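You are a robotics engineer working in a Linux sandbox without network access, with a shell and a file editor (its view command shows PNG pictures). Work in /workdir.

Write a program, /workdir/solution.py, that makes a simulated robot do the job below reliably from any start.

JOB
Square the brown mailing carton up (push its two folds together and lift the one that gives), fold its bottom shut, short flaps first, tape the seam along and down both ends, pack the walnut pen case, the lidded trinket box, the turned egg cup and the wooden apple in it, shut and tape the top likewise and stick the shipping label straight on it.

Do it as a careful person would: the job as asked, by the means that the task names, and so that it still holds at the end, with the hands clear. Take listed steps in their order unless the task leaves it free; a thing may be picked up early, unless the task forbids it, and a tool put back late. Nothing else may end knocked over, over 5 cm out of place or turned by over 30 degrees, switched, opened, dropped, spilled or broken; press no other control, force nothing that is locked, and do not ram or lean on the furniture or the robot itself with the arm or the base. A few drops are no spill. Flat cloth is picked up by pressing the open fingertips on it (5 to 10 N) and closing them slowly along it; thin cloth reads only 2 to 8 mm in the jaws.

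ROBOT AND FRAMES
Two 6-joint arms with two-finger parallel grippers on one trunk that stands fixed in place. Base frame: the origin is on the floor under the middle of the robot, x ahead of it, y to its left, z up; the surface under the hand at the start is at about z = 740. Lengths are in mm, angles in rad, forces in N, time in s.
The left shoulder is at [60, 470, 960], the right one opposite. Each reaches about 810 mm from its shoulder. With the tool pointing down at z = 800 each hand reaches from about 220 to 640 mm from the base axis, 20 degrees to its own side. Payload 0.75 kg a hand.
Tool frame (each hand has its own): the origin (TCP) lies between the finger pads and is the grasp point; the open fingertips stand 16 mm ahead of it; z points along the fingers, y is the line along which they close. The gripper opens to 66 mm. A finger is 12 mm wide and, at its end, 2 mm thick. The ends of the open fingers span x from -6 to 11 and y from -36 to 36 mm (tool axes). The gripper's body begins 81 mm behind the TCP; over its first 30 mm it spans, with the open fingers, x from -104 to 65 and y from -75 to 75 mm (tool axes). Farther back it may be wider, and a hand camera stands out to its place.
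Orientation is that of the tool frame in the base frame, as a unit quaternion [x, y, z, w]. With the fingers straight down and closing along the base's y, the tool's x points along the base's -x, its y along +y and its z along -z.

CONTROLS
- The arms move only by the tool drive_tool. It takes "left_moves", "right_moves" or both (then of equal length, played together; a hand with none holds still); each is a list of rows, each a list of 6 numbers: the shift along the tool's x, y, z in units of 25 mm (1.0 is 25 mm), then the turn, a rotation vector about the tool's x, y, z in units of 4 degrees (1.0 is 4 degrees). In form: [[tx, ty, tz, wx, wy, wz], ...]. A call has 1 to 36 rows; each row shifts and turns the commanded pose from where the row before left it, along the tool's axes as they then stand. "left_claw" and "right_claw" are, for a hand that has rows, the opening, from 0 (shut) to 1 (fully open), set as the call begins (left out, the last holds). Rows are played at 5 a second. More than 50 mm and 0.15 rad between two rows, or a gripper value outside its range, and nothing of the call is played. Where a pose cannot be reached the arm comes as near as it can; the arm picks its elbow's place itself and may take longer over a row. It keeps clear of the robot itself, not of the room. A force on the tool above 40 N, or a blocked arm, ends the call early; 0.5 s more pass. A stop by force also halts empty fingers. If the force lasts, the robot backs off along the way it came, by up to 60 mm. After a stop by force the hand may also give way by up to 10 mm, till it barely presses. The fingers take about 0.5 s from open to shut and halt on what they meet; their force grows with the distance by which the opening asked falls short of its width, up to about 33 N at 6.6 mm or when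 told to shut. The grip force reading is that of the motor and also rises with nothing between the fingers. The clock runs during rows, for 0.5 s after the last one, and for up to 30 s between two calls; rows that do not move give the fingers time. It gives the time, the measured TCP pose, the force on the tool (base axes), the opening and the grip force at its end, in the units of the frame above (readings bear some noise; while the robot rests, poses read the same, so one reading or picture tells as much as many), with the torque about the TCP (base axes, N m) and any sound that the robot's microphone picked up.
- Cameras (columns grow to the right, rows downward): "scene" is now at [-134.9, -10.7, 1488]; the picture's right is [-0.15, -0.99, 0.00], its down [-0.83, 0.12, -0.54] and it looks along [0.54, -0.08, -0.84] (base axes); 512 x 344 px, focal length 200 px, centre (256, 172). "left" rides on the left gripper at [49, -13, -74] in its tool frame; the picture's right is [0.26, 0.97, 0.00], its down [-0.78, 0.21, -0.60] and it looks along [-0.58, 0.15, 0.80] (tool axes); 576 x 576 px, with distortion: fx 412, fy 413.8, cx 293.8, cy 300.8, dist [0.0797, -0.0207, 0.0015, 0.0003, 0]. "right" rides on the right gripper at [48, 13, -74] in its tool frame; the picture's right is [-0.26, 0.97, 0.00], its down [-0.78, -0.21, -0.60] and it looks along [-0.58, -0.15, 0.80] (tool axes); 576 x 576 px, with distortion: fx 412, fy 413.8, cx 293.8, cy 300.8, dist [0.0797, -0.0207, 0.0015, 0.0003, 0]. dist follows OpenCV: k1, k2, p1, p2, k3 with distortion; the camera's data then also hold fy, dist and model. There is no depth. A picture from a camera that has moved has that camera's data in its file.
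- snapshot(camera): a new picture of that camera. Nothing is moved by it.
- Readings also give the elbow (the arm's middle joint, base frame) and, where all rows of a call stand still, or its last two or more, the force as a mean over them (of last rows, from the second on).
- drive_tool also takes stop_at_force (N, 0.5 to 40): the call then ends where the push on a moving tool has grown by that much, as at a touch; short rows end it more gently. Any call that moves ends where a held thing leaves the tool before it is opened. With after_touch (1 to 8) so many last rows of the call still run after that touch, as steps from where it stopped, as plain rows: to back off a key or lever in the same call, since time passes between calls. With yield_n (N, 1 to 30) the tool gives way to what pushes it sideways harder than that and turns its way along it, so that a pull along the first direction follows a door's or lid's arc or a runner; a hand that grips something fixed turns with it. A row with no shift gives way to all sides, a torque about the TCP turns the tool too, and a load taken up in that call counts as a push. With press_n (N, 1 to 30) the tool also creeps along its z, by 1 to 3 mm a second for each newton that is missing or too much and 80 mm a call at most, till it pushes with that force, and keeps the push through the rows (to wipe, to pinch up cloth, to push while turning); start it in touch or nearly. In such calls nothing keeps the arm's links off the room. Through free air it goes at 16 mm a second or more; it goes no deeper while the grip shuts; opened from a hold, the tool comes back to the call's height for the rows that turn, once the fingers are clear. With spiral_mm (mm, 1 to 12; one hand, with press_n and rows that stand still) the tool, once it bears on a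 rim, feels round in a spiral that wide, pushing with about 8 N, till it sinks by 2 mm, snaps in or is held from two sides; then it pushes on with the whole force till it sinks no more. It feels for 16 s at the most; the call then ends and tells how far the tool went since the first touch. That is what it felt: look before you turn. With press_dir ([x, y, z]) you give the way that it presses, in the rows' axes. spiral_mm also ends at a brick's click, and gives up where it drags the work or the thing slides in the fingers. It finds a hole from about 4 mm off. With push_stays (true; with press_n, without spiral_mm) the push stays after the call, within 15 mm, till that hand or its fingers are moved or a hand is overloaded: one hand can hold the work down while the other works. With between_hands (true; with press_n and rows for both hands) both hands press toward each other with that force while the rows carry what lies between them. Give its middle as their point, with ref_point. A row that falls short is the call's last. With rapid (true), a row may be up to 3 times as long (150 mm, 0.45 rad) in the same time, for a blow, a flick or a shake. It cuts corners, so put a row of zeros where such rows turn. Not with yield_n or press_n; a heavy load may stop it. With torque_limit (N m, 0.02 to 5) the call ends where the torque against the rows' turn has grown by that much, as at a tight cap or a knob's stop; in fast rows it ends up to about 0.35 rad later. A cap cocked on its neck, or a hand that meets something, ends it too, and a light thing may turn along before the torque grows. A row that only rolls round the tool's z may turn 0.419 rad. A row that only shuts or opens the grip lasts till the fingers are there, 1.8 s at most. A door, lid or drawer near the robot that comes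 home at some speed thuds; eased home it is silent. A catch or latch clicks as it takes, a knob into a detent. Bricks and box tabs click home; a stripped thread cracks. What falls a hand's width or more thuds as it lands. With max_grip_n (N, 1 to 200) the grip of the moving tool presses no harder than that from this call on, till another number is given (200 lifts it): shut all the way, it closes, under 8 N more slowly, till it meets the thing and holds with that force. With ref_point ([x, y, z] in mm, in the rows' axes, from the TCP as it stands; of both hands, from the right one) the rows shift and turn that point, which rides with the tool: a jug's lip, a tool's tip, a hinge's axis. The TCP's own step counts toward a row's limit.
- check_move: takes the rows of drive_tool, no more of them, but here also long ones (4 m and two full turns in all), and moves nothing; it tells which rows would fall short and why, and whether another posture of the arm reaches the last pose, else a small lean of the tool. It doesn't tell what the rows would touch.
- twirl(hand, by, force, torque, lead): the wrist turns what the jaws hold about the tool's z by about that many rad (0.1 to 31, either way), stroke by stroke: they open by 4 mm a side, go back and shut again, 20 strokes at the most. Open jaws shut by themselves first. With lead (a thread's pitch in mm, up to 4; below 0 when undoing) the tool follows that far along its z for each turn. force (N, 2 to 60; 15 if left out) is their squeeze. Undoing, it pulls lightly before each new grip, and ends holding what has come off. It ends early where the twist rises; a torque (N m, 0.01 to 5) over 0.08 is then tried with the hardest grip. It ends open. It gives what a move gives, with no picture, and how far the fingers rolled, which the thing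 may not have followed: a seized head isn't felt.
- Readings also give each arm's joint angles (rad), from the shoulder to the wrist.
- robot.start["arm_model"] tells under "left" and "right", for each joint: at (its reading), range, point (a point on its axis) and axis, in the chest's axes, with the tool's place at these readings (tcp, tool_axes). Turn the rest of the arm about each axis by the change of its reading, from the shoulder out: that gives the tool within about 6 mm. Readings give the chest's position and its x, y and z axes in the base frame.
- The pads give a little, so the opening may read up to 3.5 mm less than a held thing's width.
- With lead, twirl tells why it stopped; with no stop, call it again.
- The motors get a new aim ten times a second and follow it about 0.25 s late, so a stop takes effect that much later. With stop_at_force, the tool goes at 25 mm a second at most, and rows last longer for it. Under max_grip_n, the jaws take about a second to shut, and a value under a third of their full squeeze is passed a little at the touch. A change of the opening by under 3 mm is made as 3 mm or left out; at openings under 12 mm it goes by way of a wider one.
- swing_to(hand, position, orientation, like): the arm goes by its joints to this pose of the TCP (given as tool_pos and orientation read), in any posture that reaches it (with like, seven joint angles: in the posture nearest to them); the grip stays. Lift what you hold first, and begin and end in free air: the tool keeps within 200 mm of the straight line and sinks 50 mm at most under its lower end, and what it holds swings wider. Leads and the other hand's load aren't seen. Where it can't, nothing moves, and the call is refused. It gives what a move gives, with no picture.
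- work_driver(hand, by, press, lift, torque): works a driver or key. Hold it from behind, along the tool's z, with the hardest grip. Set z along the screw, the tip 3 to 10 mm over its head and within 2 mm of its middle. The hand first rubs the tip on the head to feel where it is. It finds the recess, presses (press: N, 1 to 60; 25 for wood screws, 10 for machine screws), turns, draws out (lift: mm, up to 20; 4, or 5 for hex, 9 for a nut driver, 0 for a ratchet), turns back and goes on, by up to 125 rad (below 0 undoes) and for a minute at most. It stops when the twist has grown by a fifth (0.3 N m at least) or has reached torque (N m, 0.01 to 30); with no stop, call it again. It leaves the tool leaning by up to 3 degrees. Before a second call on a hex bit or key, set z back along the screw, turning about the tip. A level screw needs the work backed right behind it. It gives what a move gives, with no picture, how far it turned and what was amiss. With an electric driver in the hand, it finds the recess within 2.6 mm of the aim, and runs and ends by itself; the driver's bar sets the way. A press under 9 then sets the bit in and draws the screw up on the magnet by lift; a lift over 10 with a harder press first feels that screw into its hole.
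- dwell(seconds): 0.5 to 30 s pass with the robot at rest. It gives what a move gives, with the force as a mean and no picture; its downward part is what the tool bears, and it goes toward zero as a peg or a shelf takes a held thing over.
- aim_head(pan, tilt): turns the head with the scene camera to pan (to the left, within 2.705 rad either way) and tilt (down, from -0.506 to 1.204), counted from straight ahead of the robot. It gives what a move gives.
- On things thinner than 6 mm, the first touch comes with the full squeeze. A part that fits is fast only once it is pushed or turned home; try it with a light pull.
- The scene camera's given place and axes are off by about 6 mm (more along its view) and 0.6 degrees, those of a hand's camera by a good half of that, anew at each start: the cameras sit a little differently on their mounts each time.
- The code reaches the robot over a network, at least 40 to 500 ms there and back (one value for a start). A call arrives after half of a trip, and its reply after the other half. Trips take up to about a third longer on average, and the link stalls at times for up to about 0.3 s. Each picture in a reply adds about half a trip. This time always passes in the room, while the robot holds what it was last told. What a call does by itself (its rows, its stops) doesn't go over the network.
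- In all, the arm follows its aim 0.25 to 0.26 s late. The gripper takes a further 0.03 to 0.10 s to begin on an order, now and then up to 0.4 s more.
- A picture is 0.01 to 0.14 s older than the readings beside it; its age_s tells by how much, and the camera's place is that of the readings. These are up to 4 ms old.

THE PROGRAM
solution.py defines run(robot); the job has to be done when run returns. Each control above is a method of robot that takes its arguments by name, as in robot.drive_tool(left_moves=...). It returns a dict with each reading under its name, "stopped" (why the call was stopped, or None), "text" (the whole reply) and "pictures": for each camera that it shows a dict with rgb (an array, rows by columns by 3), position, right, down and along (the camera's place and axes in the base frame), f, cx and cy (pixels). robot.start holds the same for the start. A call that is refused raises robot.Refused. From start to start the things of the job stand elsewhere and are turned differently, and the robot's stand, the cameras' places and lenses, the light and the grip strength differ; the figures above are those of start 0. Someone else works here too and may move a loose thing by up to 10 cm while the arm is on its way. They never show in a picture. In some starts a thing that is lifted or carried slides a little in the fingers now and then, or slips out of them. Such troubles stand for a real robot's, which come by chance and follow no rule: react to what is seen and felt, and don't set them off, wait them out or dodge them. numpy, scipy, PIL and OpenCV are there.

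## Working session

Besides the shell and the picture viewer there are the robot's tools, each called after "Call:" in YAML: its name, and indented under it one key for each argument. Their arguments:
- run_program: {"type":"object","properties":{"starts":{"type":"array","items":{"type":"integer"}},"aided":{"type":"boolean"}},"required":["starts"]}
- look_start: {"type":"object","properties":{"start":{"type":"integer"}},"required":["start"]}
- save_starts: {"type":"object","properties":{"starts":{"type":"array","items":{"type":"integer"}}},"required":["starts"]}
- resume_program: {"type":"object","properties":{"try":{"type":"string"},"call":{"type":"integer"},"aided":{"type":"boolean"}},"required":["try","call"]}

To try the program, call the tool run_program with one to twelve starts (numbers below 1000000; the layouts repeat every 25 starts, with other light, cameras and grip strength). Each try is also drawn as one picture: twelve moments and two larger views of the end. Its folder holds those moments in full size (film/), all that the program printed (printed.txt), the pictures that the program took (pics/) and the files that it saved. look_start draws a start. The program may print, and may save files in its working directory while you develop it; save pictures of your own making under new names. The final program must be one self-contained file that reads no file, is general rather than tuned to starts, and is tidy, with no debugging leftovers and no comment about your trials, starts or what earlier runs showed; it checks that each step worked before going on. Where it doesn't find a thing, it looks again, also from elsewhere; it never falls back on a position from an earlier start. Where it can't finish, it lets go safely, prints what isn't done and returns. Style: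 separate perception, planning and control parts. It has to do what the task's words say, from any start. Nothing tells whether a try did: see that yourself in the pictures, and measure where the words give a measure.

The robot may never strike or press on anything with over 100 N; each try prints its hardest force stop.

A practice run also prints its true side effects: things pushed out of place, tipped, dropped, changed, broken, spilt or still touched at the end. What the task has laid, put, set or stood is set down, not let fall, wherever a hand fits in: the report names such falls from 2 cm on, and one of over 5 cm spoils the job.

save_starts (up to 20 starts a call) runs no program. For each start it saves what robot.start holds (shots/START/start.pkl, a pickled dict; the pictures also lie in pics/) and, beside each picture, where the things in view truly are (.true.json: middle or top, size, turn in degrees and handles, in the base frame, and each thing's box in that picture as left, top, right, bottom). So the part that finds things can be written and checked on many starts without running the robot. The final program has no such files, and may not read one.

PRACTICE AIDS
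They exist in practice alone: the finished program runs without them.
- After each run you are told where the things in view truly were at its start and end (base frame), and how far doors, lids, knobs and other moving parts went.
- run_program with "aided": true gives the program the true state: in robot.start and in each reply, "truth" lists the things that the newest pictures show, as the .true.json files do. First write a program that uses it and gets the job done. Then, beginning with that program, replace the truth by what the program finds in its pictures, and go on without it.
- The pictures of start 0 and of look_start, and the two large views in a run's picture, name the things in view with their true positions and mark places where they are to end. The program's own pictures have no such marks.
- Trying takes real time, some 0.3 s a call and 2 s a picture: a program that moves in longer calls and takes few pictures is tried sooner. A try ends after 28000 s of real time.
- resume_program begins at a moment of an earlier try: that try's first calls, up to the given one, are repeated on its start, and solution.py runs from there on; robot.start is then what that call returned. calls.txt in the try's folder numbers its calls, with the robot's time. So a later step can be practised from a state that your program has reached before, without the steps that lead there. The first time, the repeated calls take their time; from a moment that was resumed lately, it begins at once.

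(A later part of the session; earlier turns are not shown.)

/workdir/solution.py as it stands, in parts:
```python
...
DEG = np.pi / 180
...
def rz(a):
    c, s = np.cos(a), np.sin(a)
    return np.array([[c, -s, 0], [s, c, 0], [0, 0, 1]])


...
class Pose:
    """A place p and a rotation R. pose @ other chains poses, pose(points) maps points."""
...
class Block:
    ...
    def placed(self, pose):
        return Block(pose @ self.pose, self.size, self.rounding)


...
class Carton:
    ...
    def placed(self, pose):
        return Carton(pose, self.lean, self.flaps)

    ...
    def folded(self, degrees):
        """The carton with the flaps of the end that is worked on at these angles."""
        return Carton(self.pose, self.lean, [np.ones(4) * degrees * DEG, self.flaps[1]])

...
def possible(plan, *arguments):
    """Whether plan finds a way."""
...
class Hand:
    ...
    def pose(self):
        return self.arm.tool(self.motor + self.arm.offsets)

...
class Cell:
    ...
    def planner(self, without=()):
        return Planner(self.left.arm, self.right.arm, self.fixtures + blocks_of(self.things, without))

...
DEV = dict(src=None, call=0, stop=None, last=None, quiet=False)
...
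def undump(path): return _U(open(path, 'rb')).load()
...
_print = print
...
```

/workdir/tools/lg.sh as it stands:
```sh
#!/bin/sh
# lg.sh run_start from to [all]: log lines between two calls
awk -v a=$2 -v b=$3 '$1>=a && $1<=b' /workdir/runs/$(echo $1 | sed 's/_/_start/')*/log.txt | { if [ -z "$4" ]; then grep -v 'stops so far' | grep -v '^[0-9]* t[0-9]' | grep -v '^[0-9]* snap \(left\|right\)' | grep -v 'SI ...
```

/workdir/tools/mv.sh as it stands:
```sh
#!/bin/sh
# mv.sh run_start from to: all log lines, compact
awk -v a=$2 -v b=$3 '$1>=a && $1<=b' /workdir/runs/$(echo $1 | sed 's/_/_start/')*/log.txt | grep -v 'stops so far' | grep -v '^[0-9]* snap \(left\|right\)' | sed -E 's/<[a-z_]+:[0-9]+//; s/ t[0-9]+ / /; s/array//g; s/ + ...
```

View /workdir/tmp/m.png

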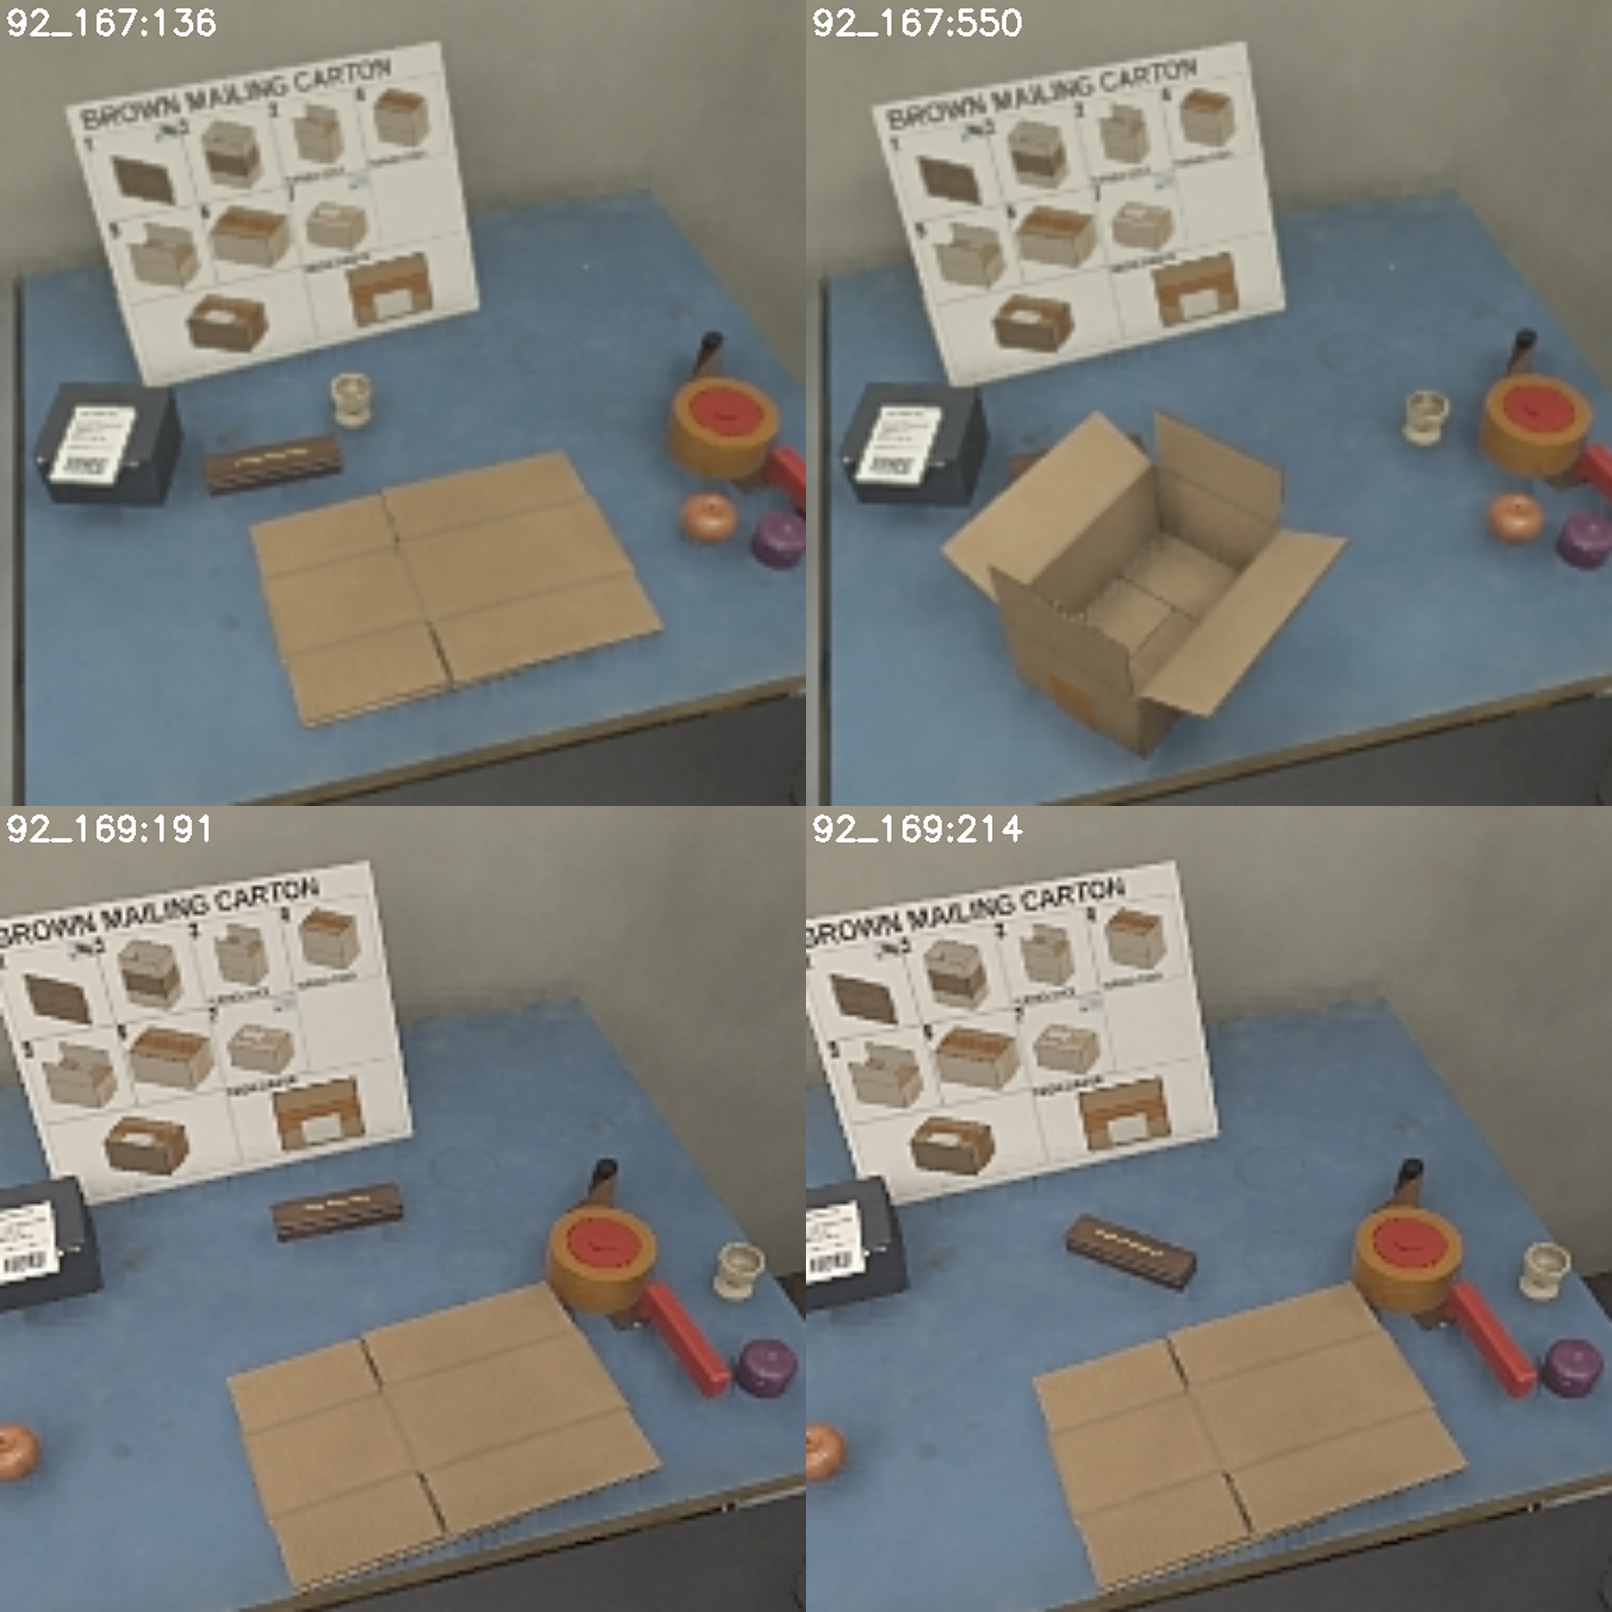

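```bash
cd /workdir && grep -n "GRIPS =" -B1 -A2 src/44_poses.py; grep -n "^def grips" -A48 src/44_poses.py; grep -n "^def edge_at" -A8 src/44_poses.py; sed -n '/^class Way/,/^def plan_route/p' src/42_routes.py | head -75; grep -n "def backdrop" -A8 src/*.py; grep -n '"pen case"' src/25_things.py; grep -a 'STEP\|WORKPLACE\|MOVING \[\|PRINT T\|SIGHT pen' runs/092_start169/log.txt | sed -n 20,45p | cut -c1-130; sed -n '60,100p' tools/mock_more.py; cat tools/stress.sh
```

```text
13-UPRIGHT = -9                                                     # the long ones before they are folded
14:UPRIGHT_GRIPS, ALL_GRIPS = (0, 8, 14, 20, 28), (0, 10, 20, 30, 40, 50)    # tilts of the tool
15-
16-# The places in the carton, from its floor's middle. The gripper only fits in near the middle,
191:def grips(thing, tilts):
192-    """(cost, the tool's pose in the thing's frame) for the ways to hold an item, cheapest first."""
193-    options = [(0.12 * tilt + 0.12 * abs(along) + (sign < 0) * 0.1,
194-                tip_at(np.array([along, 0, thing.hold]), ry(sign * tilt * DEG) @ axes(-Z, X),
195-                       z=FINGERTIP - thing.depth))
196-               for tilt in tilts for sign in SIGNS[:1 + (tilt > 0)]
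197-               for along in ((0, 25, -25) if thing.symmetry else (0,))]
198-    return sorted(options, key=lambda option: option[0])
199-
200-
50:def edge_at(point, R, depth, sign=-1):
51-    """As tip_at, for the fingers' edge that faces sign * x, depth behind the tips."""
52-    return tip_at(point, R, 3.8 + sign * (4.6 + 0.36 * depth), z=FINGERTIP - depth)
53-
54-
55-def swung(place, by):
56-    """The flat carton's place once it has been turned by its right end."""
57-    return place.turned(by * Z, place(45 * X))
58-
class Way:
    """Poses that an arm's tool is to pass with the fingers gap apart. start holds the joint
    angles for the first one; the wrist is bent backward only if need be, or if that is asked for.
    room is the least distance (mm) on the way from an obstacle, from the end of the arm's reach,
    or between the gripper's body and the table."""

    def __init__(self, arm, poses, gap, balls, room, cost=0.0, detail=None, backward=False):
        self.arm, self.poses, self.gap, self.cost, self.detail = arm, poses, gap, cost, detail
        self.start, self.room, self.balls, chosen = None, -1000.0, [], None
        first = arm.joints(poses[0])
        for penalty in () if first is None else (0,) if backward else (0, 12):
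            path = [other_wrist(first) if penalty or backward else first]
            while len(path) < len(poses) and path[-1] is not None:
                path.append(arm.joints(poses[len(path)], path[-1]))
            if path[-1] is None:
                return
            if len(path) < 2 or np.abs(np.diff(path, axis=0)).max() < 1.3:
                spare = min(200 * min(min(arm.spare(q), q[4] * np.sign(path[0][4]) - 0.15) for q in path), 60)
                if min(spare, 25) - penalty > min(self.room, 25):
                    chosen, self.start, self.room = path, path[0], spare
            if self.room > 13:
                break
        if self.room > 0:
            self.balls = [arm_balls(arm, q, balls) for q in chosen]
            body = np.concatenate([each[FINGERS:FINGERS + len(BODY_BALLS)] for each in self.balls])
            self.room = min(self.room, room.clearance(np.concatenate(self.balls)),
                            np.min(body[:, 2] - body[:, 3]) - TABLE)

    def __getitem__(self, index):
        return self.poses[index]

    @property
    def merit(self):
        """A measure by which to compare ways; those with the wrist bent backward lose a little."""
        return min(self.room, 15) - self.cost - 4 * (self.start[4] < 0)


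def best_way(arm, options, gap, room, carried=(), enough=25.0, backward=False):
    """Of options (cost, poses, detail), the way with the most room for its cost, or None."""
    best, top, balls = None, -np.inf, hand_balls(gap, carried)
    for cost, poses, detail in options:
        if enough - cost > top:
            way = Way(arm, poses, gap, balls, room, cost, detail, backward)
            if way.room > 0 and min(way.room, enough) - cost > top:
                best, top = way, min(way.room, enough) - cost
    return best
src/25_things.py:185:def backdrop(front):
src/25_things.py-186-    """The room behind x = front, where the board with the instructions leans."""
src/25_things.py-187-    return block([0, -900, 0], [400, 900, 330]).placed(Pose([front, 0, TABLE], ry(20 * DEG)))
171:    "pen case": Thing([PEN_CASE], {"walnut": [PEN_CASE.corners]}, np.pi, 40, 19, 8),
173:ITEMS = ("pen case", "trinket box", "egg cup", "apple")
174:LAID_OUT = ("tape gun", "label", "trinket box", "apple", "pen case", "egg cup")
214 SIGHT pen case None True [ 615.  -122.3] -133 err [0.5 3.7] -0.3 age 0 0.0s
214 MOVING [('right', 13, array([ 615. , -122.3]), 20), ('right', 23, array([ 620., -140.]), 20)] 0.1s
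216 SIGHT pen case right True [ 612.6 -126.5] -132 err [-2.  -0.4] 0.4 age 0 0.0s
216 MOVING [('right', 19, array([ 612.6, -126.5]), 20), ('right', 23, array([ 620., -140.]), 20)] 0.1s
221 SIGHT pen case right True [ 612.6 -126.3] -133 err [-2.  -0.3] 0.1 age 0 0.0s
241 SIGHT pen case None True [ 622.2 -137.4] -149 err [0.8 2.6] 0.7 age 0 0.0s
241 WORKPLACE ([], []) 0.9s
245 SIGHT pen case None True [ 622.3 -137.5] -149 err [0.9 2.6] 0.8 age 0 0.0s
245 MOVING [('left', 60, array([430.8, 205.7]), 0), ('left', 14, array([340.,  40.]), 0)] 1.4s
248 MOVING [('left', 60, array([430.4, 204.1]), 0), ('left', 14, array([340.,  40.]), 0)] 1.3s
269 SIGHT pen case None True [ 622.1 -137.6] -149 err [0.8 2.5] 0.9 age 0 0.0s
269 MOVING [('right', 13, array([340.1,  40.8]), 0), ('right', 11, array([ 620., -365.]), 0)] 0.1s
273 MOVING [('right', 12, array([338.2,  40.5]), 0), ('right', 11, array([ 620., -365.]), 0)] 0.1s
295 SIGHT pen case None True [ 622.4 -137.6] -149 err [1.  2.5] 0.7 age 0 0.0s
295 WORKPLACE ([], []) 0.9s
295 STEP 2 square the carton up t488
352 STEP 3 stand it bottom up t607
375 STEP 4 fold the bottom shut t642
465 STEP 5 tape the bottom t770
588 STEP 6 tip the carton over t1008
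620 STEP 7 stand it upright t1070
638 STEP 8 spread the flaps t1102
673 PRINT Trouble with the step 'spread the flaps': the flaps don't stay spread.
679 PRINT Trouble with the step 'spread the flaps': there is no room or reach to spread the flaps.
685 PRINT Trouble with the step 'spread the flaps': there is no room or reach to spread the flaps.
691 PRINT Trouble with the step 'spread the flaps': there is no room or reach to spread the flaps.
    def fetch(cell,name,*a,**k):
        r=_fetch(cell,name,*a,**k)
        if r is None and name=='pen case':
            p=cell.planner(ITEMS); thing=THINGS[name]; pose=cell.things[name]; fixed=Room(p.blocks+cell.carton_blocks())
            remote=lambda pose:min(np.linalg.norm(pose(170 * end * X) - p.right.shoulder) for end in SIGNS)
            print('  FETCH failed',pose.p[:2],round(pose.yaw/DEG),'lean',round(cell.carton.lean/DEG),cell.carton.pose.p[:2])
            for each,end,angle in itertools.product(alike(pose,np.pi),SIGNS,(55,40,25)):
                track = [each.turned(-end * a * DEG * Z, each(-60 * end * X)) for a in np.linspace(0, angle, 5)]
                g=remote(each) - remote(track[-1]); o=[]
                if g<0: continue
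                for tilt, skew, sign in itertools.product((15, 25, 35, 45, 52), (0, 25, -25), SIGNS):
                    hook = edge_at(np.array([52 * end, 20, 26]), rz(skew * DEG) @ rx(tilt * DEG) @ axes(-Z, sign * Y), 16, -sign); behind = hook.shifted(8 * Y)
                    poses = [(each @ behind).shifted(55 * Z), each @ behind, *[on @ hook for on in track[1:]], (track[-1] @ behind).shifted(55 * Z)]
                    o.append((round(Way(p.right,poses,0,hand_balls(0),fixed).room),tilt,skew))
                print('     ',each(52*end*X)[:2].round(),angle,'gain %.0f'%g,'clear %.0f'%fixed.clearance(dots(np.concatenate([on(thing.skin) for on in track[1:]]))),max(o))
        return r
_sq=Job.square_up
def square_up(job):
    print('   items',[(n[:3],*job.cell.things[n].p[:2].round().astype(int).tolist()) for n in ITEMS if job.cell.things[n].p[1]>BESIDE]); _sq(job)
Job.square_up=square_up
#!/bin/sh
# tools/stress.sh k1 k2 : whole job in the mock with arm errors and one random item move
cd /workdir; export OMP_NUM_THREADS=1 OPENBLAS_NUM_THREADS=1
MOVE=$1 JIT=$1 python3 tools/mock.py > tmp/s$1.txt 2>&1 & MOVE=$2 JIT=$2 python3 tools/mock.py > tmp/s$2.txt 2>&1; wait
for k in $1 $2; do echo "seed $k: $(grep -c 'OK calls' tmp/s$k.txt) ok"; awk '/^LAYOUT/{l=$2;m=""} /moved/{m=$0} /FAIL|Error/{print l,m,$0} /HIT/{print l,$0}' tmp/s$k.txt | cut -c1-200; done
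```

```bash
cd /workdir && cat src/64_carton.py; W=230 tools/lg.sh 092_169 620 679 | grep -v "snap [lr]" | cut -c1-230
```

```text
# ======================================================================================
# The job: working on the carton
# ======================================================================================


def slide(cell, goal):
    """Turns the flat carton as goal is turned, or else shifts it there, with two fingertips on it."""
    body = cell.body
    track_lean(cell)
    start = cell.carton.place
    by = wrap(goal.yaw - start.yaw)
    goal = swung(start, by) if abs(by) > 5 * DEG else Pose(goal.p, start.R)
    way = cell.planner().sliding(start, goal, cell.carton.lean)
    hand = cell.begin(way)
    body.move({hand: way[1]}, 40)
    body.bear_down(hand, 10)
    body.trace({hand: way[2]}, 14, (14, 9), extra=2, press=hand.push)
    body.press({hand: -2 * Z})
    body.move({hand: way[2].backed(60)}, 60, pushes={hand: 0 * Z})
    cell.carton = lying_carton(goal, FLAT_LEAN)


def track_lean(cell):
    """Tracks the lying carton, however far it is opened, and returns its lean in degrees."""
    cell.park()
    shapes = [lying_carton(cell.carton.place, lean * DEG) for lean in (2, 15, 30, 45, 60, 75, 90, 105)]
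    return cell.track(slack=30, shapes=shapes).lean / DEG


def open_out(cell):
    """Pushes the carton's folds together and lifts the right one till the short walls stand at 78
    degrees. Returns with both hands on it."""
    body, left, right = cell.body, cell.left, cell.right
    for look in (True, False):
        place, first = cell.carton.place, min(cell.carton.lean / DEG, 77)
        stop, lift = cell.planner().squaring(cell.carton.place, cell.carton.lean / DEG)
        cell.begin(stop)
        cell.begin(lift)
        if look:
            cell.track(left, right)
    along = place.R[:, 0]

    def raise_fold(leans, push, speed):
        leans = [lean for lean in leans if lean > first - 1]
        if leans:
            diagonal = unit(place.R @ (LONG * X + SHORT * ry(-leans[-1] * DEG)[:, 0]))
            body.move({left: [stop_pose(place, lean) for lean in leans], right: [fold_pose(raised, lean) for lean in leans]},
                      speed, rows=4, pushes={left: max(push - 3, 0.8 * push) * along - 8 * Z, right: -push * diagonal})

    def gives():
        for leans, push in (([2], 6), ([2], 13), ([7], 13)):
            raise_fold(leans, push, 20)
        before = right.pose.p
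        for lean, push in ((7, 24), (10, 24), (14, 22), (18, 18), (22, 14), (26, 11), (30, 8)):
            raise_fold([lean], push, 15)
        if first > 8 or 8 < (before - right.pose.p) @ along < 45:
            return True
        raise_fold([22, 14, 7, 2], 6, 30)
        return False

    body.move({left: stop_pose(place, first, 8, 15), right: lift[1].shifted(14 * Z)})
    body.settle(left, right)
    free = max(right.force[2], 0)
    body.move({left: stop_pose(place, first, 8), right: lift[1].shifted(2 * Z)}, 40)
    free = min(right.force[2], free + 2)
    for raised in (place.shifted(up * Z) for up in (0, 1.2, 2.4, 3.6)):    # till the right fingertips clear the table
        body.move({left: stop[1], right: fold_pose(raised, first).shifted(3 * along)}, 20)
        if right.force[2] - free < 7:
            break
    body.settle(right, within=0.6)
    body.press({left: -8 * Z}, 4)
    if not (gives() or gives()):
        body.press({left: 0 * Z, right: 0 * Z}, 5)
        body.move({left: [stop_pose(place, first, 18, 4), stop[0]], right: [lift[1].shifted(8 * along), lift[0]]}, 40)
        raise Failed("neither fold gives")
    raise_fold([35, 40, 45, 50], 5, 40)
    raise_fold([57, 64, 71, 78], 3, 40)


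def overfold(cell, last):
    """Goes on from open_out: rolls the right fingers on top of the fold, folds the carton on to
    the lean last (degrees) at most, lets the creases set and the carton spring back."""
    body, left, right, place = cell.body, cell.left, cell.right, cell.carton.place

    def inward(lean, force):
        return {right: -force * place.R @ ry(-lean * DEG)[:, 0]}

    def arc(start, end, count):
        return [overfold_pose(place, lean) for lean in np.linspace(start, end, count)]

    body.move({right: [fold_pose(place, 76, tilt) for tilt in (-30, -10, 10, 30)]}, 100, pushes=inward(55, 3))
    body.move({right: [fold_pose(place, lean, 30) for lean in (81, 86, 92)]}, 30, pushes=inward(60, 6))
    body.move({right: [fold_pose(place, 92, 30 + 18 * share, share) for share in (0.25, 0.5, 0.75, 1)]}, 60, pushes=inward(82, 9))
    body.press({left: 0 * Z})
    body.move({left: [left.aim.shifted(10 * Z - 8 * place.R[:, 0]), left.retreat(170)]})
    body.move({right: arc(94, 112, 6)}, 30)
    body.move({right: arc(116, 133, 6)}, 40, pushes={right: 0 * Z})
    for reached in np.arange(136, last + 2, 2):
        body.move({right: overfold_pose(place, reached)}, 40)
        if np.linalg.norm(right.force) > 22:    # the creases go no farther
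            break
    body.wait(25)
    body.move({right: arc(reached, 100, 6) + [overfold_pose(place, lean).shifted(up * Z)
                                              for lean, up in ((90, 4), (80, 16), (78, 70))]}, 40)
    cell.carton = lying_carton(place @ Pose([-20, 0, 0]), SQUARE)


def stand_up(cell):
    """Stands the lying carton at the place of work, its near end up."""
    body, hand = cell.body, cell.right
    cell.park()
    if cell.track(shapes=[at_work(cell.carton)]).stands:
        return
    way = cell.planner().standing_up(cell.carton)
    cell.begin(way)
    body.move({hand: way[1:3]}, 80)
    body.arrive(hand, way[3], 80)
    body.claw(0, hand)
    if not 0.5 < hand.gap < 9:
        raise Failed("the fingers missed the carton's wall")
    body.move({hand: way[4]}, 60)
    body.move({hand: way[5:-3]})
    body.move({hand: way[-3].shifted(3 * Z)}, 40)
    body.move({hand: hand.aim.shifted(max(-hand.lag[2], 0) * Z)}, 40)    # no deeper than the table lets it
    body.claw(44, hand)
    cell.carton = way.detail
    body.move({hand: way[-2:]}, 80)
    cell.park()
    cell.track()


def tip_over(cell):
    """Lays the standing carton on its side, its open end toward the robot."""
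    body = cell.body
    cell.park()
    if not cell.track(shapes=[tipped(cell.carton)]).stands:
        return
    ways = {cell.begin(way): way for way in cell.planner().tipping(cell.carton)}

    def squeeze(index):
        return {hand: -7 * way.detail[index] for hand, way in ways.items()}

    body.move({hand: way[1].shifted(5 * way.detail[0]) for hand, way in ways.items()}, 60)
    body.settle(*ways)
    body.move({hand: way[1] for hand, way in ways.items()}, 20, rows=8, pushes=squeeze(0))
    body.move({hand: way[2] for hand, way in ways.items()}, 50)
    body.move({hand: way[3:-2] for hand, way in ways.items()}, 70, pushes=squeeze(-1))
    body.move({hand: way[-2] for hand, way in ways.items()}, 30)
    body.move({hand: way[-2].shifted(3 * way.detail[-1]) for hand, way in ways.items()}, 20, rows=6,
              pushes=dict.fromkeys(ways, 0 * Z))
    cell.carton = tipped(cell.carton)
    body.move({hand: way[-1] for hand, way in ways.items()}, 60)
    cell.park()
    cell.track()


def spread_flaps(cell):
    """Bends both long flaps out, so that the gripper fits into the carton."""
    body = cell.body
    cell.park()
    ways = {cell.begin(way): way for way in cell.planner().spreading(cell.track(flaps=[0, 2]))}
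    body.move({hand: way[1] for hand, way in ways.items()}, 60)
    body.settle(*ways)
    body.trace({hand: way[2:] for hand, way in ways.items()}, most=(6, 10))
    body.move({hand: [way[8], way[6], way[5], way[5].shifted(50 * Z)] for hand, way in ways.items()}, 60,
              pushes=dict.fromkeys(ways, 0 * Z))
    cell.carton = cell.carton.folded(SPREAD)
    cell.park()
    if cell.track(flaps=[0, 2]).flaps[0, ::2].max() > -45 * DEG:
        raise Failed("the flaps don't stay spread")


def raise_flaps(cell):
    """Brings the long flaps upright, and draws the carton back to its place by them."""
    body = cell.body
    cell.park()
    ways = {cell.begin(way): way for way in cell.planner().raising(cell.track(flaps=[0, 2]))}
    body.move({hand: way[1] for hand, way in ways.items()}, 60)
    body.settle(*ways)
    body.claw(0, *ways)
    if not all(0.5 < hand.gap < 9 for hand in ways):
        raise Failed("the fingers missed a flap")
    body.trace({hand: way[2:] for hand, way in ways.items()}, most=(6, 8), extra=2)
    body.press(dict.fromkeys(ways, 0 * Z))
    body.claw(30, *ways)
    body.move({hand: hand.retreat(60) for hand in ways})
    cell.carton = at_work(cell.carton)
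    cell.carton.flaps[0, ::2] = UPRIGHT * DEG
    cell.park()
    if cell.track(flaps=[0, 2]).flaps[0, ::2].min() < -28 * DEG:
        raise Failed("the flaps don't stay up")


def fold_flaps(cell):
    """Folds the short flaps in, and the long ones so far over them that they keep them down."""
    body, left, right = cell.body, cell.left, cell.right
    cell.park()
    if cell.track(flaps=[0, 2]).flaps[0, 2] > 15 * DEG:    # it keeps the short ones down already
        return pin_flap(cell)
    if has_strayed(cell.carton, 12, 6) or not possible(cell.planner().folding_short, cell.carton):
        raise_flaps(cell)
    carton = cell.carton
    shut, spread = cell.planner().folding_short(carton)
    cell.begin(spread)
    cell.begin(shut)
    body.settle(left, right)
    body.trace({left: shut.poses, right: spread.poses}, astray=12)
    dragged = -4 if cell.packed else -9    # how far the fingertips take the carton along meanwhile
    body.trace({right: [tip_at(carton.pose([dragged, -22, z]), spread[-1].R) for z in (47, 34)]}, 5)
    body.move({left: [left.aim.backed(25), left.retreat(100)]}, pushes={left: 0 * Z})
    cell.carton.flaps[0, 1::2] = 98 * DEG

    pinch = cell.planner().pinching_long(cell.track())
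    cell.begin(pinch)
    body.arrive(left, pinch[1], 60)
    body.claw(0, left)
    if not 0.5 < left.gap < 9:
        raise Failed("the fingers missed the long flap")
    body.trace({left: pinch[2:-2]}, most=(6, 8), astray=12)
    body.move({right: right.aim.shifted(110 * Z)}, pushes={right: 0 * Z})
    cell.carton.flaps[0, 1:] = np.array([88, 62, 88]) * DEG

    def making_way(angles):    # the left fingers lift their flap as the other one passes these angles
        return {left: [pinch[-3].toward(pinch[-2], np.clip((angle - 35) / 25, 0, 1)) for angle in angles]}

    push, holding = cell.planner().pushing_long(cell.track(), -55, 24), left.push
    cell.begin(push)
    body.trace({right: push[1:], **making_way(push.detail[1:])}, 8, (12, 9))
    body.move({right: push[-2:3:-1] + [push[4].backed(60)], **making_way([*push.detail[-2:3:-1], 0])},
              pushes={right: 0 * Z, left: holding})
    cell.carton.flaps[0, 0] = 40 * DEG
    pin_flap(cell, making_way)
    body.press({left: 0 * Z})
    body.claw(16, left)
    body.move({left: pinch[-1]}, 60)
    cell.carton.flaps[0, 2] = 25 * DEG


def pin_flap(cell, making_way=lambda angles: {}):
    """Presses the right hand's long flap down near its far end, which keeps the carton from sliding."""
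    body, hand = cell.body, cell.right
    way = cell.planner().pushing_long(cell.track(), 68, 44)
    cell.begin(way)
    body.trace({hand: way[1:], **making_way(way.detail[1:])}, 10, (6, 8))
    body.press({hand: -13 * Z})
    if (hand.pose.p - way[-1].p)[2] > 7:
        raise Failed("the long flap doesn't go down")
    cell.carton.flaps[0, 0] = SQUARE


def turn_round(cell):
    """Turns the shut carton, stroke by stroke, till it stands as it should for the work on it."""
    body = cell.body
    for _ in range(6):
        cell.park()
        if not has_strayed(cell.track(), np.inf, 8):
            return
        ways = {cell.begin(way): way for way in cell.planner().turning(cell.carton)}
        body.move({hand: way[1] for hand, way in ways.items()}, 60)
        body.settle(*ways)
        body.trace({hand: way[2:-2] for hand, way in ways.items()}, 16, (6, 6))
        cell.carton = ways[cell.left].detail
        body.move({hand: way[-2:] for hand, way in ways.items()}, 60, pushes=dict.fromkeys(ways, 0 * Z))
    raise Failed("the carton doesn't turn")


def hold_shut(cell):
    """Presses both long flaps down with the left hand, and leaves it there. A carton that has strayed
    is drawn back to its place with both hands meanwhile."""
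    body, left, right = cell.body, cell.left, cell.right
    if not right.push.any():
        if has_strayed(cell.carton, np.inf, 20):
            turn_round(cell)
        cell.park()
        cell.carton = cell.carton.folded(np.array([40, 88, 40, 88]))
        cell.track(flaps=[0, 2])
        pin_flap(cell)
    cell.park()
    carton = cell.track(flaps=[2])
    way = cell.planner().holding_shut(carton)
    cell.begin(way)
    body.trace({left: way[1:]}, 9, (6, 12))
    body.press({left: -12 * Z})
    if (left.pose.p - way[-1].p)[2] > 7:
        raise Failed("the flaps don't go down")
    cell.carton = Carton(carton.pose, SQUARE, carton.flaps).folded(90)
    if has_strayed(carton, 25, 8):
        home = at_work(cell.carton)
        shift = home.pose @ carton.pose.inverse()
        body.trace({hand: shift @ hand.aim for hand in (left, right)}, 10, (9, 0), extra=2, press=-10 * Z)
        body.press({hand: -12 * Z for hand in (left, right)})
        cell.carton = home
    outward = cell.carton.pose.R[:, 0]
    body.move({right: [right.aim.shifted(22 * Z + 4 * outward), right.aim.shifted(70 * Z + 50 * outward)]}, 60,
              pushes={right: 0 * Z})
    cell.park(right)
    cell.track(slack=24)
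620 TRACK tip_over:2746<attempt:3258 [ 392.3 -129.1 813.4] yaw -67.6 lean 90.0 [0. 0. 0. 0.] err [0.8 0.4 0.1] spread 0.0 yaw 1.0 0.2s
620 STEP 7 stand it upright t1070
621 snap scene ftf=1 rtf=0
623 TRACK stand_up:2704<attempt:3258 [ 392.3 -129.1 813.4] yaw -67.7 lean 90.0 [0. 0. 0. 0.] err [0.8 0.4 0.1] spread 0.0 yaw 1.0 0.2s
623 WAY stand the carton up room 7 cost 0 right
636 snap scene 
638 TRACK stand_up:2721<attempt:3258 [387.1 -85.3 792.2] yaw -48.1 lean 90.0 [0. 0. 0. 0.] err [-0.9 0.6 0.2] spread 0.0 yaw 0.5 0.2s
638 STEP 8 spread the flaps t1102
639 snap scene 
641 TRACK spread_flaps:2753<attempt:3258 [387.4 -85.1 792.2] yaw -48.0 lean 90.0 [3. 0. 3. 0.] err [-0.8 0.9 0.2] spread 0.0 yaw 0.6 2.6s
671 snap scene btf=-36
673 TRACK spread_flaps:2761<attempt:3258 [367.1 -89. 792.2] yaw -36.2 lean 90.0 [-35. 0. -37. 0.] err [-1.1 0.6 0.2] spread 0.0 yaw 0.4 2.5s
673 PRINT Trouble with the step 'spread the flaps': the flaps don't stay spread.
673 at attempt:3258 > <lambda>:3167 > spread_flaps:2762
673 PRINT failed at call 673
676 snap scene btf=-36
677 snap scene btf=-36
679 TRACK spread_flaps:2753<attempt:3258 [367.2 -89. 792.2] yaw -36.2 lean 90.0 [-35. 0. -36. 0.] err [-1. 0.6 0.2] spread 0.0 yaw 0.4 2.6s
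679 PRINT Trouble with the step 'spread the flaps': there is no room or reach to spread the flaps.
679 at attempt:3258 > <lambda>:3167 > spread_flaps:2753 > spreading:1527
679 PRINT failed at call 679
```

```bash
cd /workdir && tools/mv.sh 092_169 645 668 | cut -c1-200; grep -n "def flap_spread" -A10 src/44_poses.py; sed -n 5,14p src/44_poses.py; grep -n "    def trace" -A42 src/50_control.py; grep -a -h "TRACK spread_flaps:2761\|TRACK spread_flaps:27[56][0-9]" runs/09[12]*/log.txt | awk '$0 !~ /\[ ?-?[0-9]\. 0\./' | sed 's/.*attempt:[0-9]*//; s/err.*//' | awk '{printf "%s | ", $0} END{print ""}' | sed 's/  */ /g; s/792.2//g; s/lean 90.0//g'
```

```text
645 settle:2090| r [314 -64 951] lag [-0 0 1] F [2 4 0] gap 0
646 spread_flaps:2754| l [373 -10 905] lag [0 0 2] F [3 -4 1] gap 0| r [313 -64 906] lag [0 1 1] F [0 0 1] gap 0
647 settle:2090| l [374 -10 908] lag [-1 0 0] F [0 1 -1] gap 0| r [314 -62 907] lag [-0 -1 0] F [-1 -3 0] gap 0
648 trace:2071| l [382 -5 910] lag [-2 0 -0] F [0 -2 -1] push [-0 0 0] gap 0| r [307 -70 909] lag [0 1 0] F [2 4 -2] push [-0 -0 0] gap 0
649 trace:2071| l [388 -0 910] lag [-1 1 0] F [6 -6 0] push [-1 1 -0] gap 0| r [301 -75 910] lag [-0 -0 0] F [2 3 -1] push [0 0 0] gap 0
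650 trace:2071| l [387 4 910] lag [5 3 0] F [4 -5 3] push [-2 2 0] gap 0| r [295 -80 912] lag [-0 -0 -0] F [2 5 0] push [-0 0 1] gap 0
651 trace:2071| l [392 9 910] lag [7 4 0] F [-6 2 5] push [-1 2 0] gap 0| r [289 -86 913] lag [-1 -0 -1] F [4 5 0] push [-0 -0 0] gap 0
652 trace:2071| l [397 13 909] lag [8 6 -0] F [-5 0 6] push [0 3 1] gap 0| r [283 -92 911] lag [-1 -0 -2] F [4 6 0] push [-1 -1 -0] gap 0
653 trace:2071| l [409 23 905] lag [2 1 1] F [-8 2 2] push [1 3 1] gap 0| r [275 -98 909] lag [-0 -0 -2] F [4 5 1] push [-1 -1 -2] gap 0
654 trace:2071| l [416 28 903] lag [1 2 -0] F [-6 -1 2] push [2 3 2] gap 0| r [269 -103 905] lag [-0 -0 -3] F [4 4 4] push [-2 -1 -3] gap 0
655 trace:2071| l [424 34 898] lag [-0 1 -0] F [-7 0 2] push [2 4 2] gap 0| r [263 -110 899] lag [0 1 -2] F [3 4 4] push [-2 -1 -5] gap 0
656 trace:2071| l [429 39 891] lag [-1 0 0] F [-8 1 3] push [2 5 2] gap 0| r [258 -114 893] lag [1 1 -2] F [3 3 3] push [-1 -1 -6] gap 0
657 trace:2071| l [433 43 886] lag [-0 0 -1] F [-6 -2 4] push [1 5 2] gap 0| r [252 -118 882] lag [2 1 2] F [1 1 6] push [-1 -0 -8] gap 0
658 trace:2071| l [437 46 879] lag [0 0 -1] F [-8 1 6] push [1 5 1] gap 0| r [251 -120 877] lag [-0 -0 0] F [2 2 6] push [-0 0 -6] gap 0
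659 trace:2071| l [460 70 867] lag [-19 -19 4] F [-1 2 0] push [1 5 0] gap 0| r [243 -126 868] lag [2 1 2] F [0 0 0] push [-0 0 -6] gap 0
660 trace:2071| l [443 54 858] lag [-0 -2 4] F [8 -5 -2] push [-1 2 2] gap 0| r [243 -126 860] lag [1 0 2] F [-1 -2 0] push [0 1 -4] gap 0
661 trace:2071| l [444 53 852] lag [-1 -0 0] F [7 -5 -2] push [-0 1 5] gap 0| r [244 -124 852] lag [0 -1 0] F [-1 -2 1] push [1 1 -3] gap 0
662 trace:2071| l [442 52 844] lag [-0 -1 0] F [6 -4 -2] push [-1 1 5] gap 0| r [245 -125 843] lag [-0 0 0] F [-1 -3 2] push [1 1 -3] gap 0
663 trace:2071| l [439 49 836] lag [-0 -0 0] F [7 -6 0] push [-1 1 6] gap 0| r [245 -117 842] lag [3 -5 -5] F [-8 -8 14] push [1 1 -2] gap 0
664 trace:2071| l [437 47 831] lag [0 0 0] F [6 -6 -2] push [-1 1 6] gap 0| r [246 -115 842] lag [4 -5 -9] F [-11 -11 24] push [1 -1 -6] gap 0
665 trace:2071| l [437 47 831] lag [-0 -0 0] F [3 -3 -2] push [-1 1 6] gap 0| r [245 -116 841] lag [4 -5 -9] F [-14 -10 26] push [2 -3 -10] gap 0
666 spread_flaps:2757| l [426 36 942] lag [-0 -0 3] F [-3 2 -2] gap 0| r [264 -112 947] lag [-2 1 -0] F [1 1 -1] gap 0
667 park:2198| l [333 326 1185] lag [-1 -0 2] F [3 -1 2] gap 0
668 claw:2102| l [331 327 1185] lag [0 -1 2] F [1 -1 -1] gap 65
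97:def flap_spread(carton, k, angle, along):
98-    """The shut fingers that push a flap out: their edge on its free edge, later their tips on its face."""
99-    R = carton.hinge(k).R @ rx(np.interp(-angle, [0, 49, 75, 120], [20, 42, 42, 24]) * DEG) @ axes(-Z, Y)
100-    if angle < -62:
101-        return tips_on_flap(carton, k, angle, (along, 50), R, 1)
102-    return edge_at(carton.flap(k, 0, angle * DEG)([along, CARD / 2, FLAP]), R, 21)
103-
104-
105-def flap_pinch(carton, k, angle, spot, side, sign):
106-    """The tips on both faces of a flap, coming from its free edge (side 0) or its +x end (90)."""
107-    z = ry(side * DEG) @ -Z
WORK = Pose([366, -75, TABLE], rz(-48 * DEG))                    # where both hands reach the carton's bottom
PACKING = Pose([388, -83, TABLE], WORK.R)                        # and its top
TIPPED = Pose([390, -130, TABLE], rz(-68 * DEG) @ rx(-SQUARE))   # where it lies while it is turned over
BESIDE = -250                                                    # right of this y, items are handy for packing
PARKED = {"left": np.array([0.11, -0.22, 1.5, 0.62, 1.78, -1.48]),       # out of the way, watching the carton
          "right": np.array([-0.4, -0.26, 1.53, 0.57, 2.0, -1.85])}
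SIGNS = (1, -1)
SPREAD = np.array([-68, 0, -68, 0])                              # the flaps while the carton is packed
UPRIGHT = -9                                                     # the long ones before they are folded
UPRIGHT_GRIPS, ALL_GRIPS = (0, 8, 14, 20, 28), (0, 10, 20, 30, 40, 50)    # tilts of the tool
184:    def trace(self, goals, step=9.0, most=(12, 12), extra=1, gaps=None, press=None, astray=np.inf):
185-        """As move, but step by step, pushing as hard as it takes to stay on the way, within
186-        most (sideways and upright, N), and with the force press if that is given. extra more
187-        steps are spent at the end. gaps gives a hand's openings along the way. It gives up where
188-        a hand lags by more than astray."""
189-        ways = {hand: (hand.arm, hand.q, [hand.aim] + (way if isinstance(way, list) else [way]))
190-                for hand, way in goals.items()}
191-        paths = straight_paths(ways, step / (2 * ROW_TIME), spin=0.06)
192-        count = len(next(iter(paths.values())))
193-        for k in range(0, count + 2 * extra, 2):
194-            for hand in goals:
195-                hand.lean_in(*most, press)
196-            claws = {hand: np.interp((k + 2) / count, np.linspace(0, 1, len(each)), each)
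197-                     for hand, each in (gaps or {}).items()}
198-            self.follow({hand: path[k:k + 2] or path[-1:] for hand, path in paths.items()}, claws)
199-            if any(np.linalg.norm(hand.lag * [0.6, 0.6, 1]) > astray for hand in goals):
200-                raise Failed("a hand is held up")
201-
202-    def settle(self, *hands, within=1.2):
203-        """Corrects the command until the free-moving hands read where they should be."""
204-        for attempt in range(4):
205-            if any(attempt > 1 and np.linalg.norm(hand.lag) > 9 or np.linalg.norm(hand.force) > 28 for hand in hands):
206-                raise Failed("a hand is held up")
207-            off = [hand for hand in hands if np.any(np.array(hand.pose.apart(hand.aim))
208-                                                    > [within, 0.6 * within * DEG])]
209-            if not off:
210-                break
211-            for hand in off:
212-                miss = hand.goal - hand.motor
213-                clear = np.abs(miss) > 0.08 * DEG
214-                gain = np.where(miss * hand.sense < 0, 0.4, 0.8) * clear    # less where a joint turns back
215-                hand.sense = np.where(clear, np.sign(miss), hand.sense)
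216-                hand.trim = np.clip(hand.trim + gain * miss, -3 * DEG, 3 * DEG)
217-            self.follow({hand: [hand.q] for hand in off})
218-        for hand in hands:
219-            hand.bias = np.clip(0.8 * hand.bias + 0.2 * hand.trim, -1.5 * DEG, 1.5 * DEG)
220-
221-    def arrive(self, hand, pose, speed):
222-        """Moves a hand the last stretch to pose, on which its fingers are to meet nothing."""
223-        self.move({hand: pose}, speed)
224-        if hand.lag @ pose.R[:, 2] > 8:
225-            raise Failed("the fingers have met something")
226-        self.settle(hand)
 [383.2 -85.5 ] yaw -46.5  [-68. 0. -62. 0.] | [387.6 -83.1 ] yaw -47.6  [-68. 0. -64. 0.] | [380.9 -89.2 ] yaw -47.5  [-68. 0. -64. 0.] | [383.3 -84.7 ] yaw -48.8  [-67. 0. -63. 0.] | [383.4 -87.1 ] yaw -47.4  [-65. 0. -64. 0.] | [383.4 -88.2 ] yaw -48.8  [-70. 0. -59. 0.] | [371. -88.8 ] yaw -40.5  [-36. 0. -32. 0.] | [371. -88.6 ] yaw -40.5  [-36. 0. -32. 0.] | [370. -89.7 ] yaw -40.2  [-53. 0. -59. 0.] | [388.3 -83.3 ] yaw -48.0  [-66. 0. -64. 0.] | [384.3 -88.9 ] yaw -48.3  [-65. 0. -61. 0.] | [386.5 -80.5 ] yaw -47.9  [-64. 0. -61. 0.] | [389. -85.8 ] yaw -47.3  [-66. 0. -54. 0.] | [383.6 -86.7 ] yaw -48.2  [-66. 0. -62. 0.] | [384.8 -87. ] yaw -48.9  [-67. 0. -62. 0.] | [383.1 -84.6 ] yaw -47.9  [-68. 0. -65. 0.] | [385.1 -84.9 ] yaw -47.8  [ 3. 0. -1. 0.] | [380.2 -88.5 ] yaw -47.1  [-66. 0. -61. 0.] | [384.4 -90.7 ] yaw -48.7  [-66. 0. -60. 0.] | [386.1 -89.6 ] yaw -48.3  [-65. 0. -60. 0.] | [367.1 -89. ] yaw -36.2  [-35. 0. -37. 0.] | [367.2 -89. ] yaw -36.2  [-35. 0. -36. 0.] | [367. -89.1 ] yaw -36.1  [-35. 0. -36. 0.] | [367. -89.1 ] yaw -36.1  [-35. 0. -36. 0.] | [367.3 -89.1 ] yaw -36.2  [-35. 0. -36. 0.] | [367.2 -89.1 ] yaw -36.2  [-35. 0. -37. 0.] | [367.3 -89.1 ]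 yaw -36.2  [-35. 0. -36. 0.] | [367.2 -89. ] yaw -36.2  [-35. 0. -36. 0.] | [384.8 -86.4 ] yaw -47.9  [-65. 0. -64. 0.] | [380.9 -95.6 ] yaw -45.9  [-71. 0. -61. 0.] | [386.5 -83.4 ] yaw -48.7  [-66. 0. -58. 0.] | [378.3 -90.2 ] yaw -47.2  [-67. 0. -61. 0.] | 
```

```bash
cd /workdir && grep -n "^def has_strayed" -A6 src/*.py; grep -n "^def at_work" -A10 src/*.py; cat > tmp/a4.py <<'E'
exec(open('solution.py').read()); DEV['quiet']=True; TAP=None
job=undump(glob.glob('runs/092_start169/ck_08*')[0])[1]; cell=job.cell; pl=cell.planner()
log=lambda *a:None
for fl in (-36,-64):
  for dyaw in (-20,-10,0,10,20,30):
    row=[]
    for dx,dy in ((0,0),(-20,-6),(-35,-20),(20,15),(30,30),(-20,20),(20,-20)):
        c=cell.carton.placed(Pose(cell.carton.pose.p+[dx,dy,0],rz(dyaw*DEG)@cell.carton.pose.R)).folded(np.array([fl,0,fl,0]))
        row.append('R'*possible(pl.raising,c)+'S'*possible(pl.spreading,c))
    _print(fl,dyaw,row)
E
python3 tmp/a4.py;  grep -a 'STEP\|MOVING \[\|PRINT T\|SIGHT egg\|TEXT\|STOP' runs/092_start172/log.txt | sed -n 8,50p | cut -c1-150
```

```text
src/44_poses.py:36:def has_strayed(carton, distance, angle):
src/44_poses.py-37-    return np.any(np.array(at_work(carton).pose.apart(carton.pose)) > [distance, angle * DEG])
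src/44_poses.py-38-
src/44_poses.py-39-
src/44_poses.py-40-def slot(carton, name):
src/44_poses.py-41-    """An item's place in the carton, as a list of goals (cost, pose)."""
src/44_poses.py-42-    return [(0, carton.pose @ Pose(np.add(SLOTS[name], FLOOR * Z)))]
src/44_poses.py:26:def at_work(carton):
src/44_poses.py-27-    """The carton as it should stand for the work on its upper end."""
src/44_poses.py-28-    return carton.placed(PACKING if carton.flaps[1, 0] > 1 else WORK).resting()
src/44_poses.py-29-
src/44_poses.py-30-
src/44_poses.py-31-def tipped(carton):
src/44_poses.py-32-    """The standing carton once it is laid on its side, with its lower end as the one that is worked on."""
src/44_poses.py-33-    return carton.placed(TIPPED).over().resting()
src/44_poses.py-34-
src/44_poses.py-35-
src/44_poses.py-36-def has_strayed(carton, distance, angle):
-36 -20 ['', '', 'R', '', '', '', '']
-36 -10 ['R', 'R', 'R', 'R', 'R', '', '']
-36 0 ['RS', 'RS', 'RS', 'RS', 'RS', 'RS', 'R']
-36 10 ['R', 'R', 'RS', 'R', 'R', 'RS', 'R']
-36 20 ['RS', 'R', 'R', 'RS', 'RS', 'R', 'RS']
-36 30 ['RS', 'RS', 'RS', 'RS', 'RS', 'RS', 'RS']
-64 -20 ['', '', '', '', '', '', '']
-64 -10 ['R', '', '', 'R', 'R', '', '']
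-64 0 ['RS', 'RS', 'RS', 'RS', 'RS', 'RS', 'R']
-64 10 ['R', 'R', 'RS', 'R', 'R', 'RS', 'R']
-64 20 ['RS', 'R', 'R', 'RS', 'RS', 'R', 'RS']
-64 30 ['RS', 'RS', 'RS', 'RS', 'RS', 'RS', 'RS']
84 MOVING [('right', 11, array([ 560.7, -157.3]), 0), ('right', 44, array([ 320., -545.]), 0)] 0.0s
106 MOVING [('right', 20, array([529.4, -20.2]), 20), ('right', 19, array([ 580., -440.]), 20)] 0.0s
108 MOVING [('right', 18, array([531.6, -19.5]), 20), ('right', 19, array([ 580., -440.]), 20)] 0.0s
128 MOVING [('right', 17, array([291.9, 131.6]), 20), ('right', 11, array([ 580., -515.]), 20)] 0.1s
131 MOVING [('right', 17, array([292. , 135.5]), 20), ('right', 11, array([ 580., -515.]), 20)] 0.1s
144 MOVING [('left', 0, array([560.,  40.]), 28), ('left', 12, array([ 405.4, -115.8]), 28)] 0.0s
144 MOVING [('left', 0, array([560.,  25.]), 28), ('left', 12, array([ 405.4, -115.8]), 28)] 0.0s
144 MOVING [('left', 0, array([580.,  55.]), 28), ('left', 12, array([ 405.4, -115.8]), 28)] 0.0s
144 MOVING [('left', 0, array([580.,  40.]), 28), ('left', 12, array([ 405.4, -115.8]), 28)] 0.0s
144 MOVING [('left', 0, array([580.,  25.]), 28), ('left', 12, array([ 405.4, -115.8]), 28)] 0.0s
144 MOVING [('left', 0, array([600.,  55.]), 28), ('left', 12, array([ 405.4, -115.8]), 28)] 0.0s
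144 MOVING [('left', 0, array([600.,  70.]), 28), ('left', 12, array([ 405.4, -115.8]), 28)] 0.0s
144 MOVING [('left', 0, array([600.,  40.]), 28), ('left', 12, array([ 405.4, -115.8]), 28)] 0.0s
144 MOVING [('left', 0, array([600., 130.]), 28), ('left', 12, array([ 405.4, -115.8]), 28)] 0.0s
144 MOVING [('right', 21, array([311.8,  56.8]), 0), ('right', 14, array([ 260., -590.]), 0)] 0.0s
147 SIGHT egg cup right True [315.3  58.9] 0 err [3.7 1.1] 0.0 age 0 0.0s
147 MOVING [('left', 0, array([560.,  40.]), 28), ('left', 12, array([ 405.4, -115.8]), 28)] 0.0s
147 MOVING [('left', 0, array([560.,  25.]), 28), ('left', 12, array([ 405.4, -115.8]), 28)] 0.0s
147 MOVING [('left', 0, array([580.,  55.]), 28), ('left', 12, array([ 405.4, -115.8]), 28)] 0.0s
147 MOVING [('left', 0, array([580.,  40.]), 28), ('left', 12, array([ 405.4, -115.8]), 28)] 0.0s
147 MOVING [('left', 0, array([580.,  25.]), 28), ('left', 12, array([ 405.4, -115.8]), 28)] 0.0s
147 MOVING [('left', 0, array([600.,  55.]), 28), ('left', 12, array([ 405.4, -115.8]), 28)] 0.0s
147 MOVING [('left', 0, array([600.,  70.]), 28), ('left', 12, array([ 405.4, -115.8]), 28)] 0.0s
147 MOVING [('left', 0, array([600.,  40.]), 28), ('left', 12, array([ 405.4, -115.8]), 28)] 0.0s
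147 MOVING [('left', 0, array([600., 130.]), 28), ('left', 12, array([ 405.4, -115.8]), 28)] 0.0s
147 MOVING [('right', 14, array([315.3,  58.9]), 0), ('right', 14, array([ 260., -590.]), 0)] 0.0s
153 SIGHT egg cup right True [315.1  58.7] 0 err [3.5 0.9] 0.0 age 0 0.1s
193 SIGHT egg cup None True [ 255.1 -587.1] -150 err [-6.9  5.2] 0.0 age 0 0.0s
212 SIGHT egg cup None True [ 255.2 -586.7] -150 err [-6.7  5.5] 0.0 age 0 0.0s
229 SIGHT egg cup None True [ 254.7 -586.8] -150 err [-7.3  5.4] 0.0 age 0 0.0s
229 STEP 2 square the carton up t408
281 STEP 3 stand it bottom up t520
301 STEP 4 fold the bottom shut t552
389 STEP 5 tape the bottom t676
442 TEXT heard: rip
445 TEXT heard: rip
447 TEXT heard: rip
454 TEXT heard: rip
461 TEXT heard: rip
463 TEXT heard: rip
464 TEXT heard: rip
465 TEXT heard: rip
466 TEXT heard: rip
```

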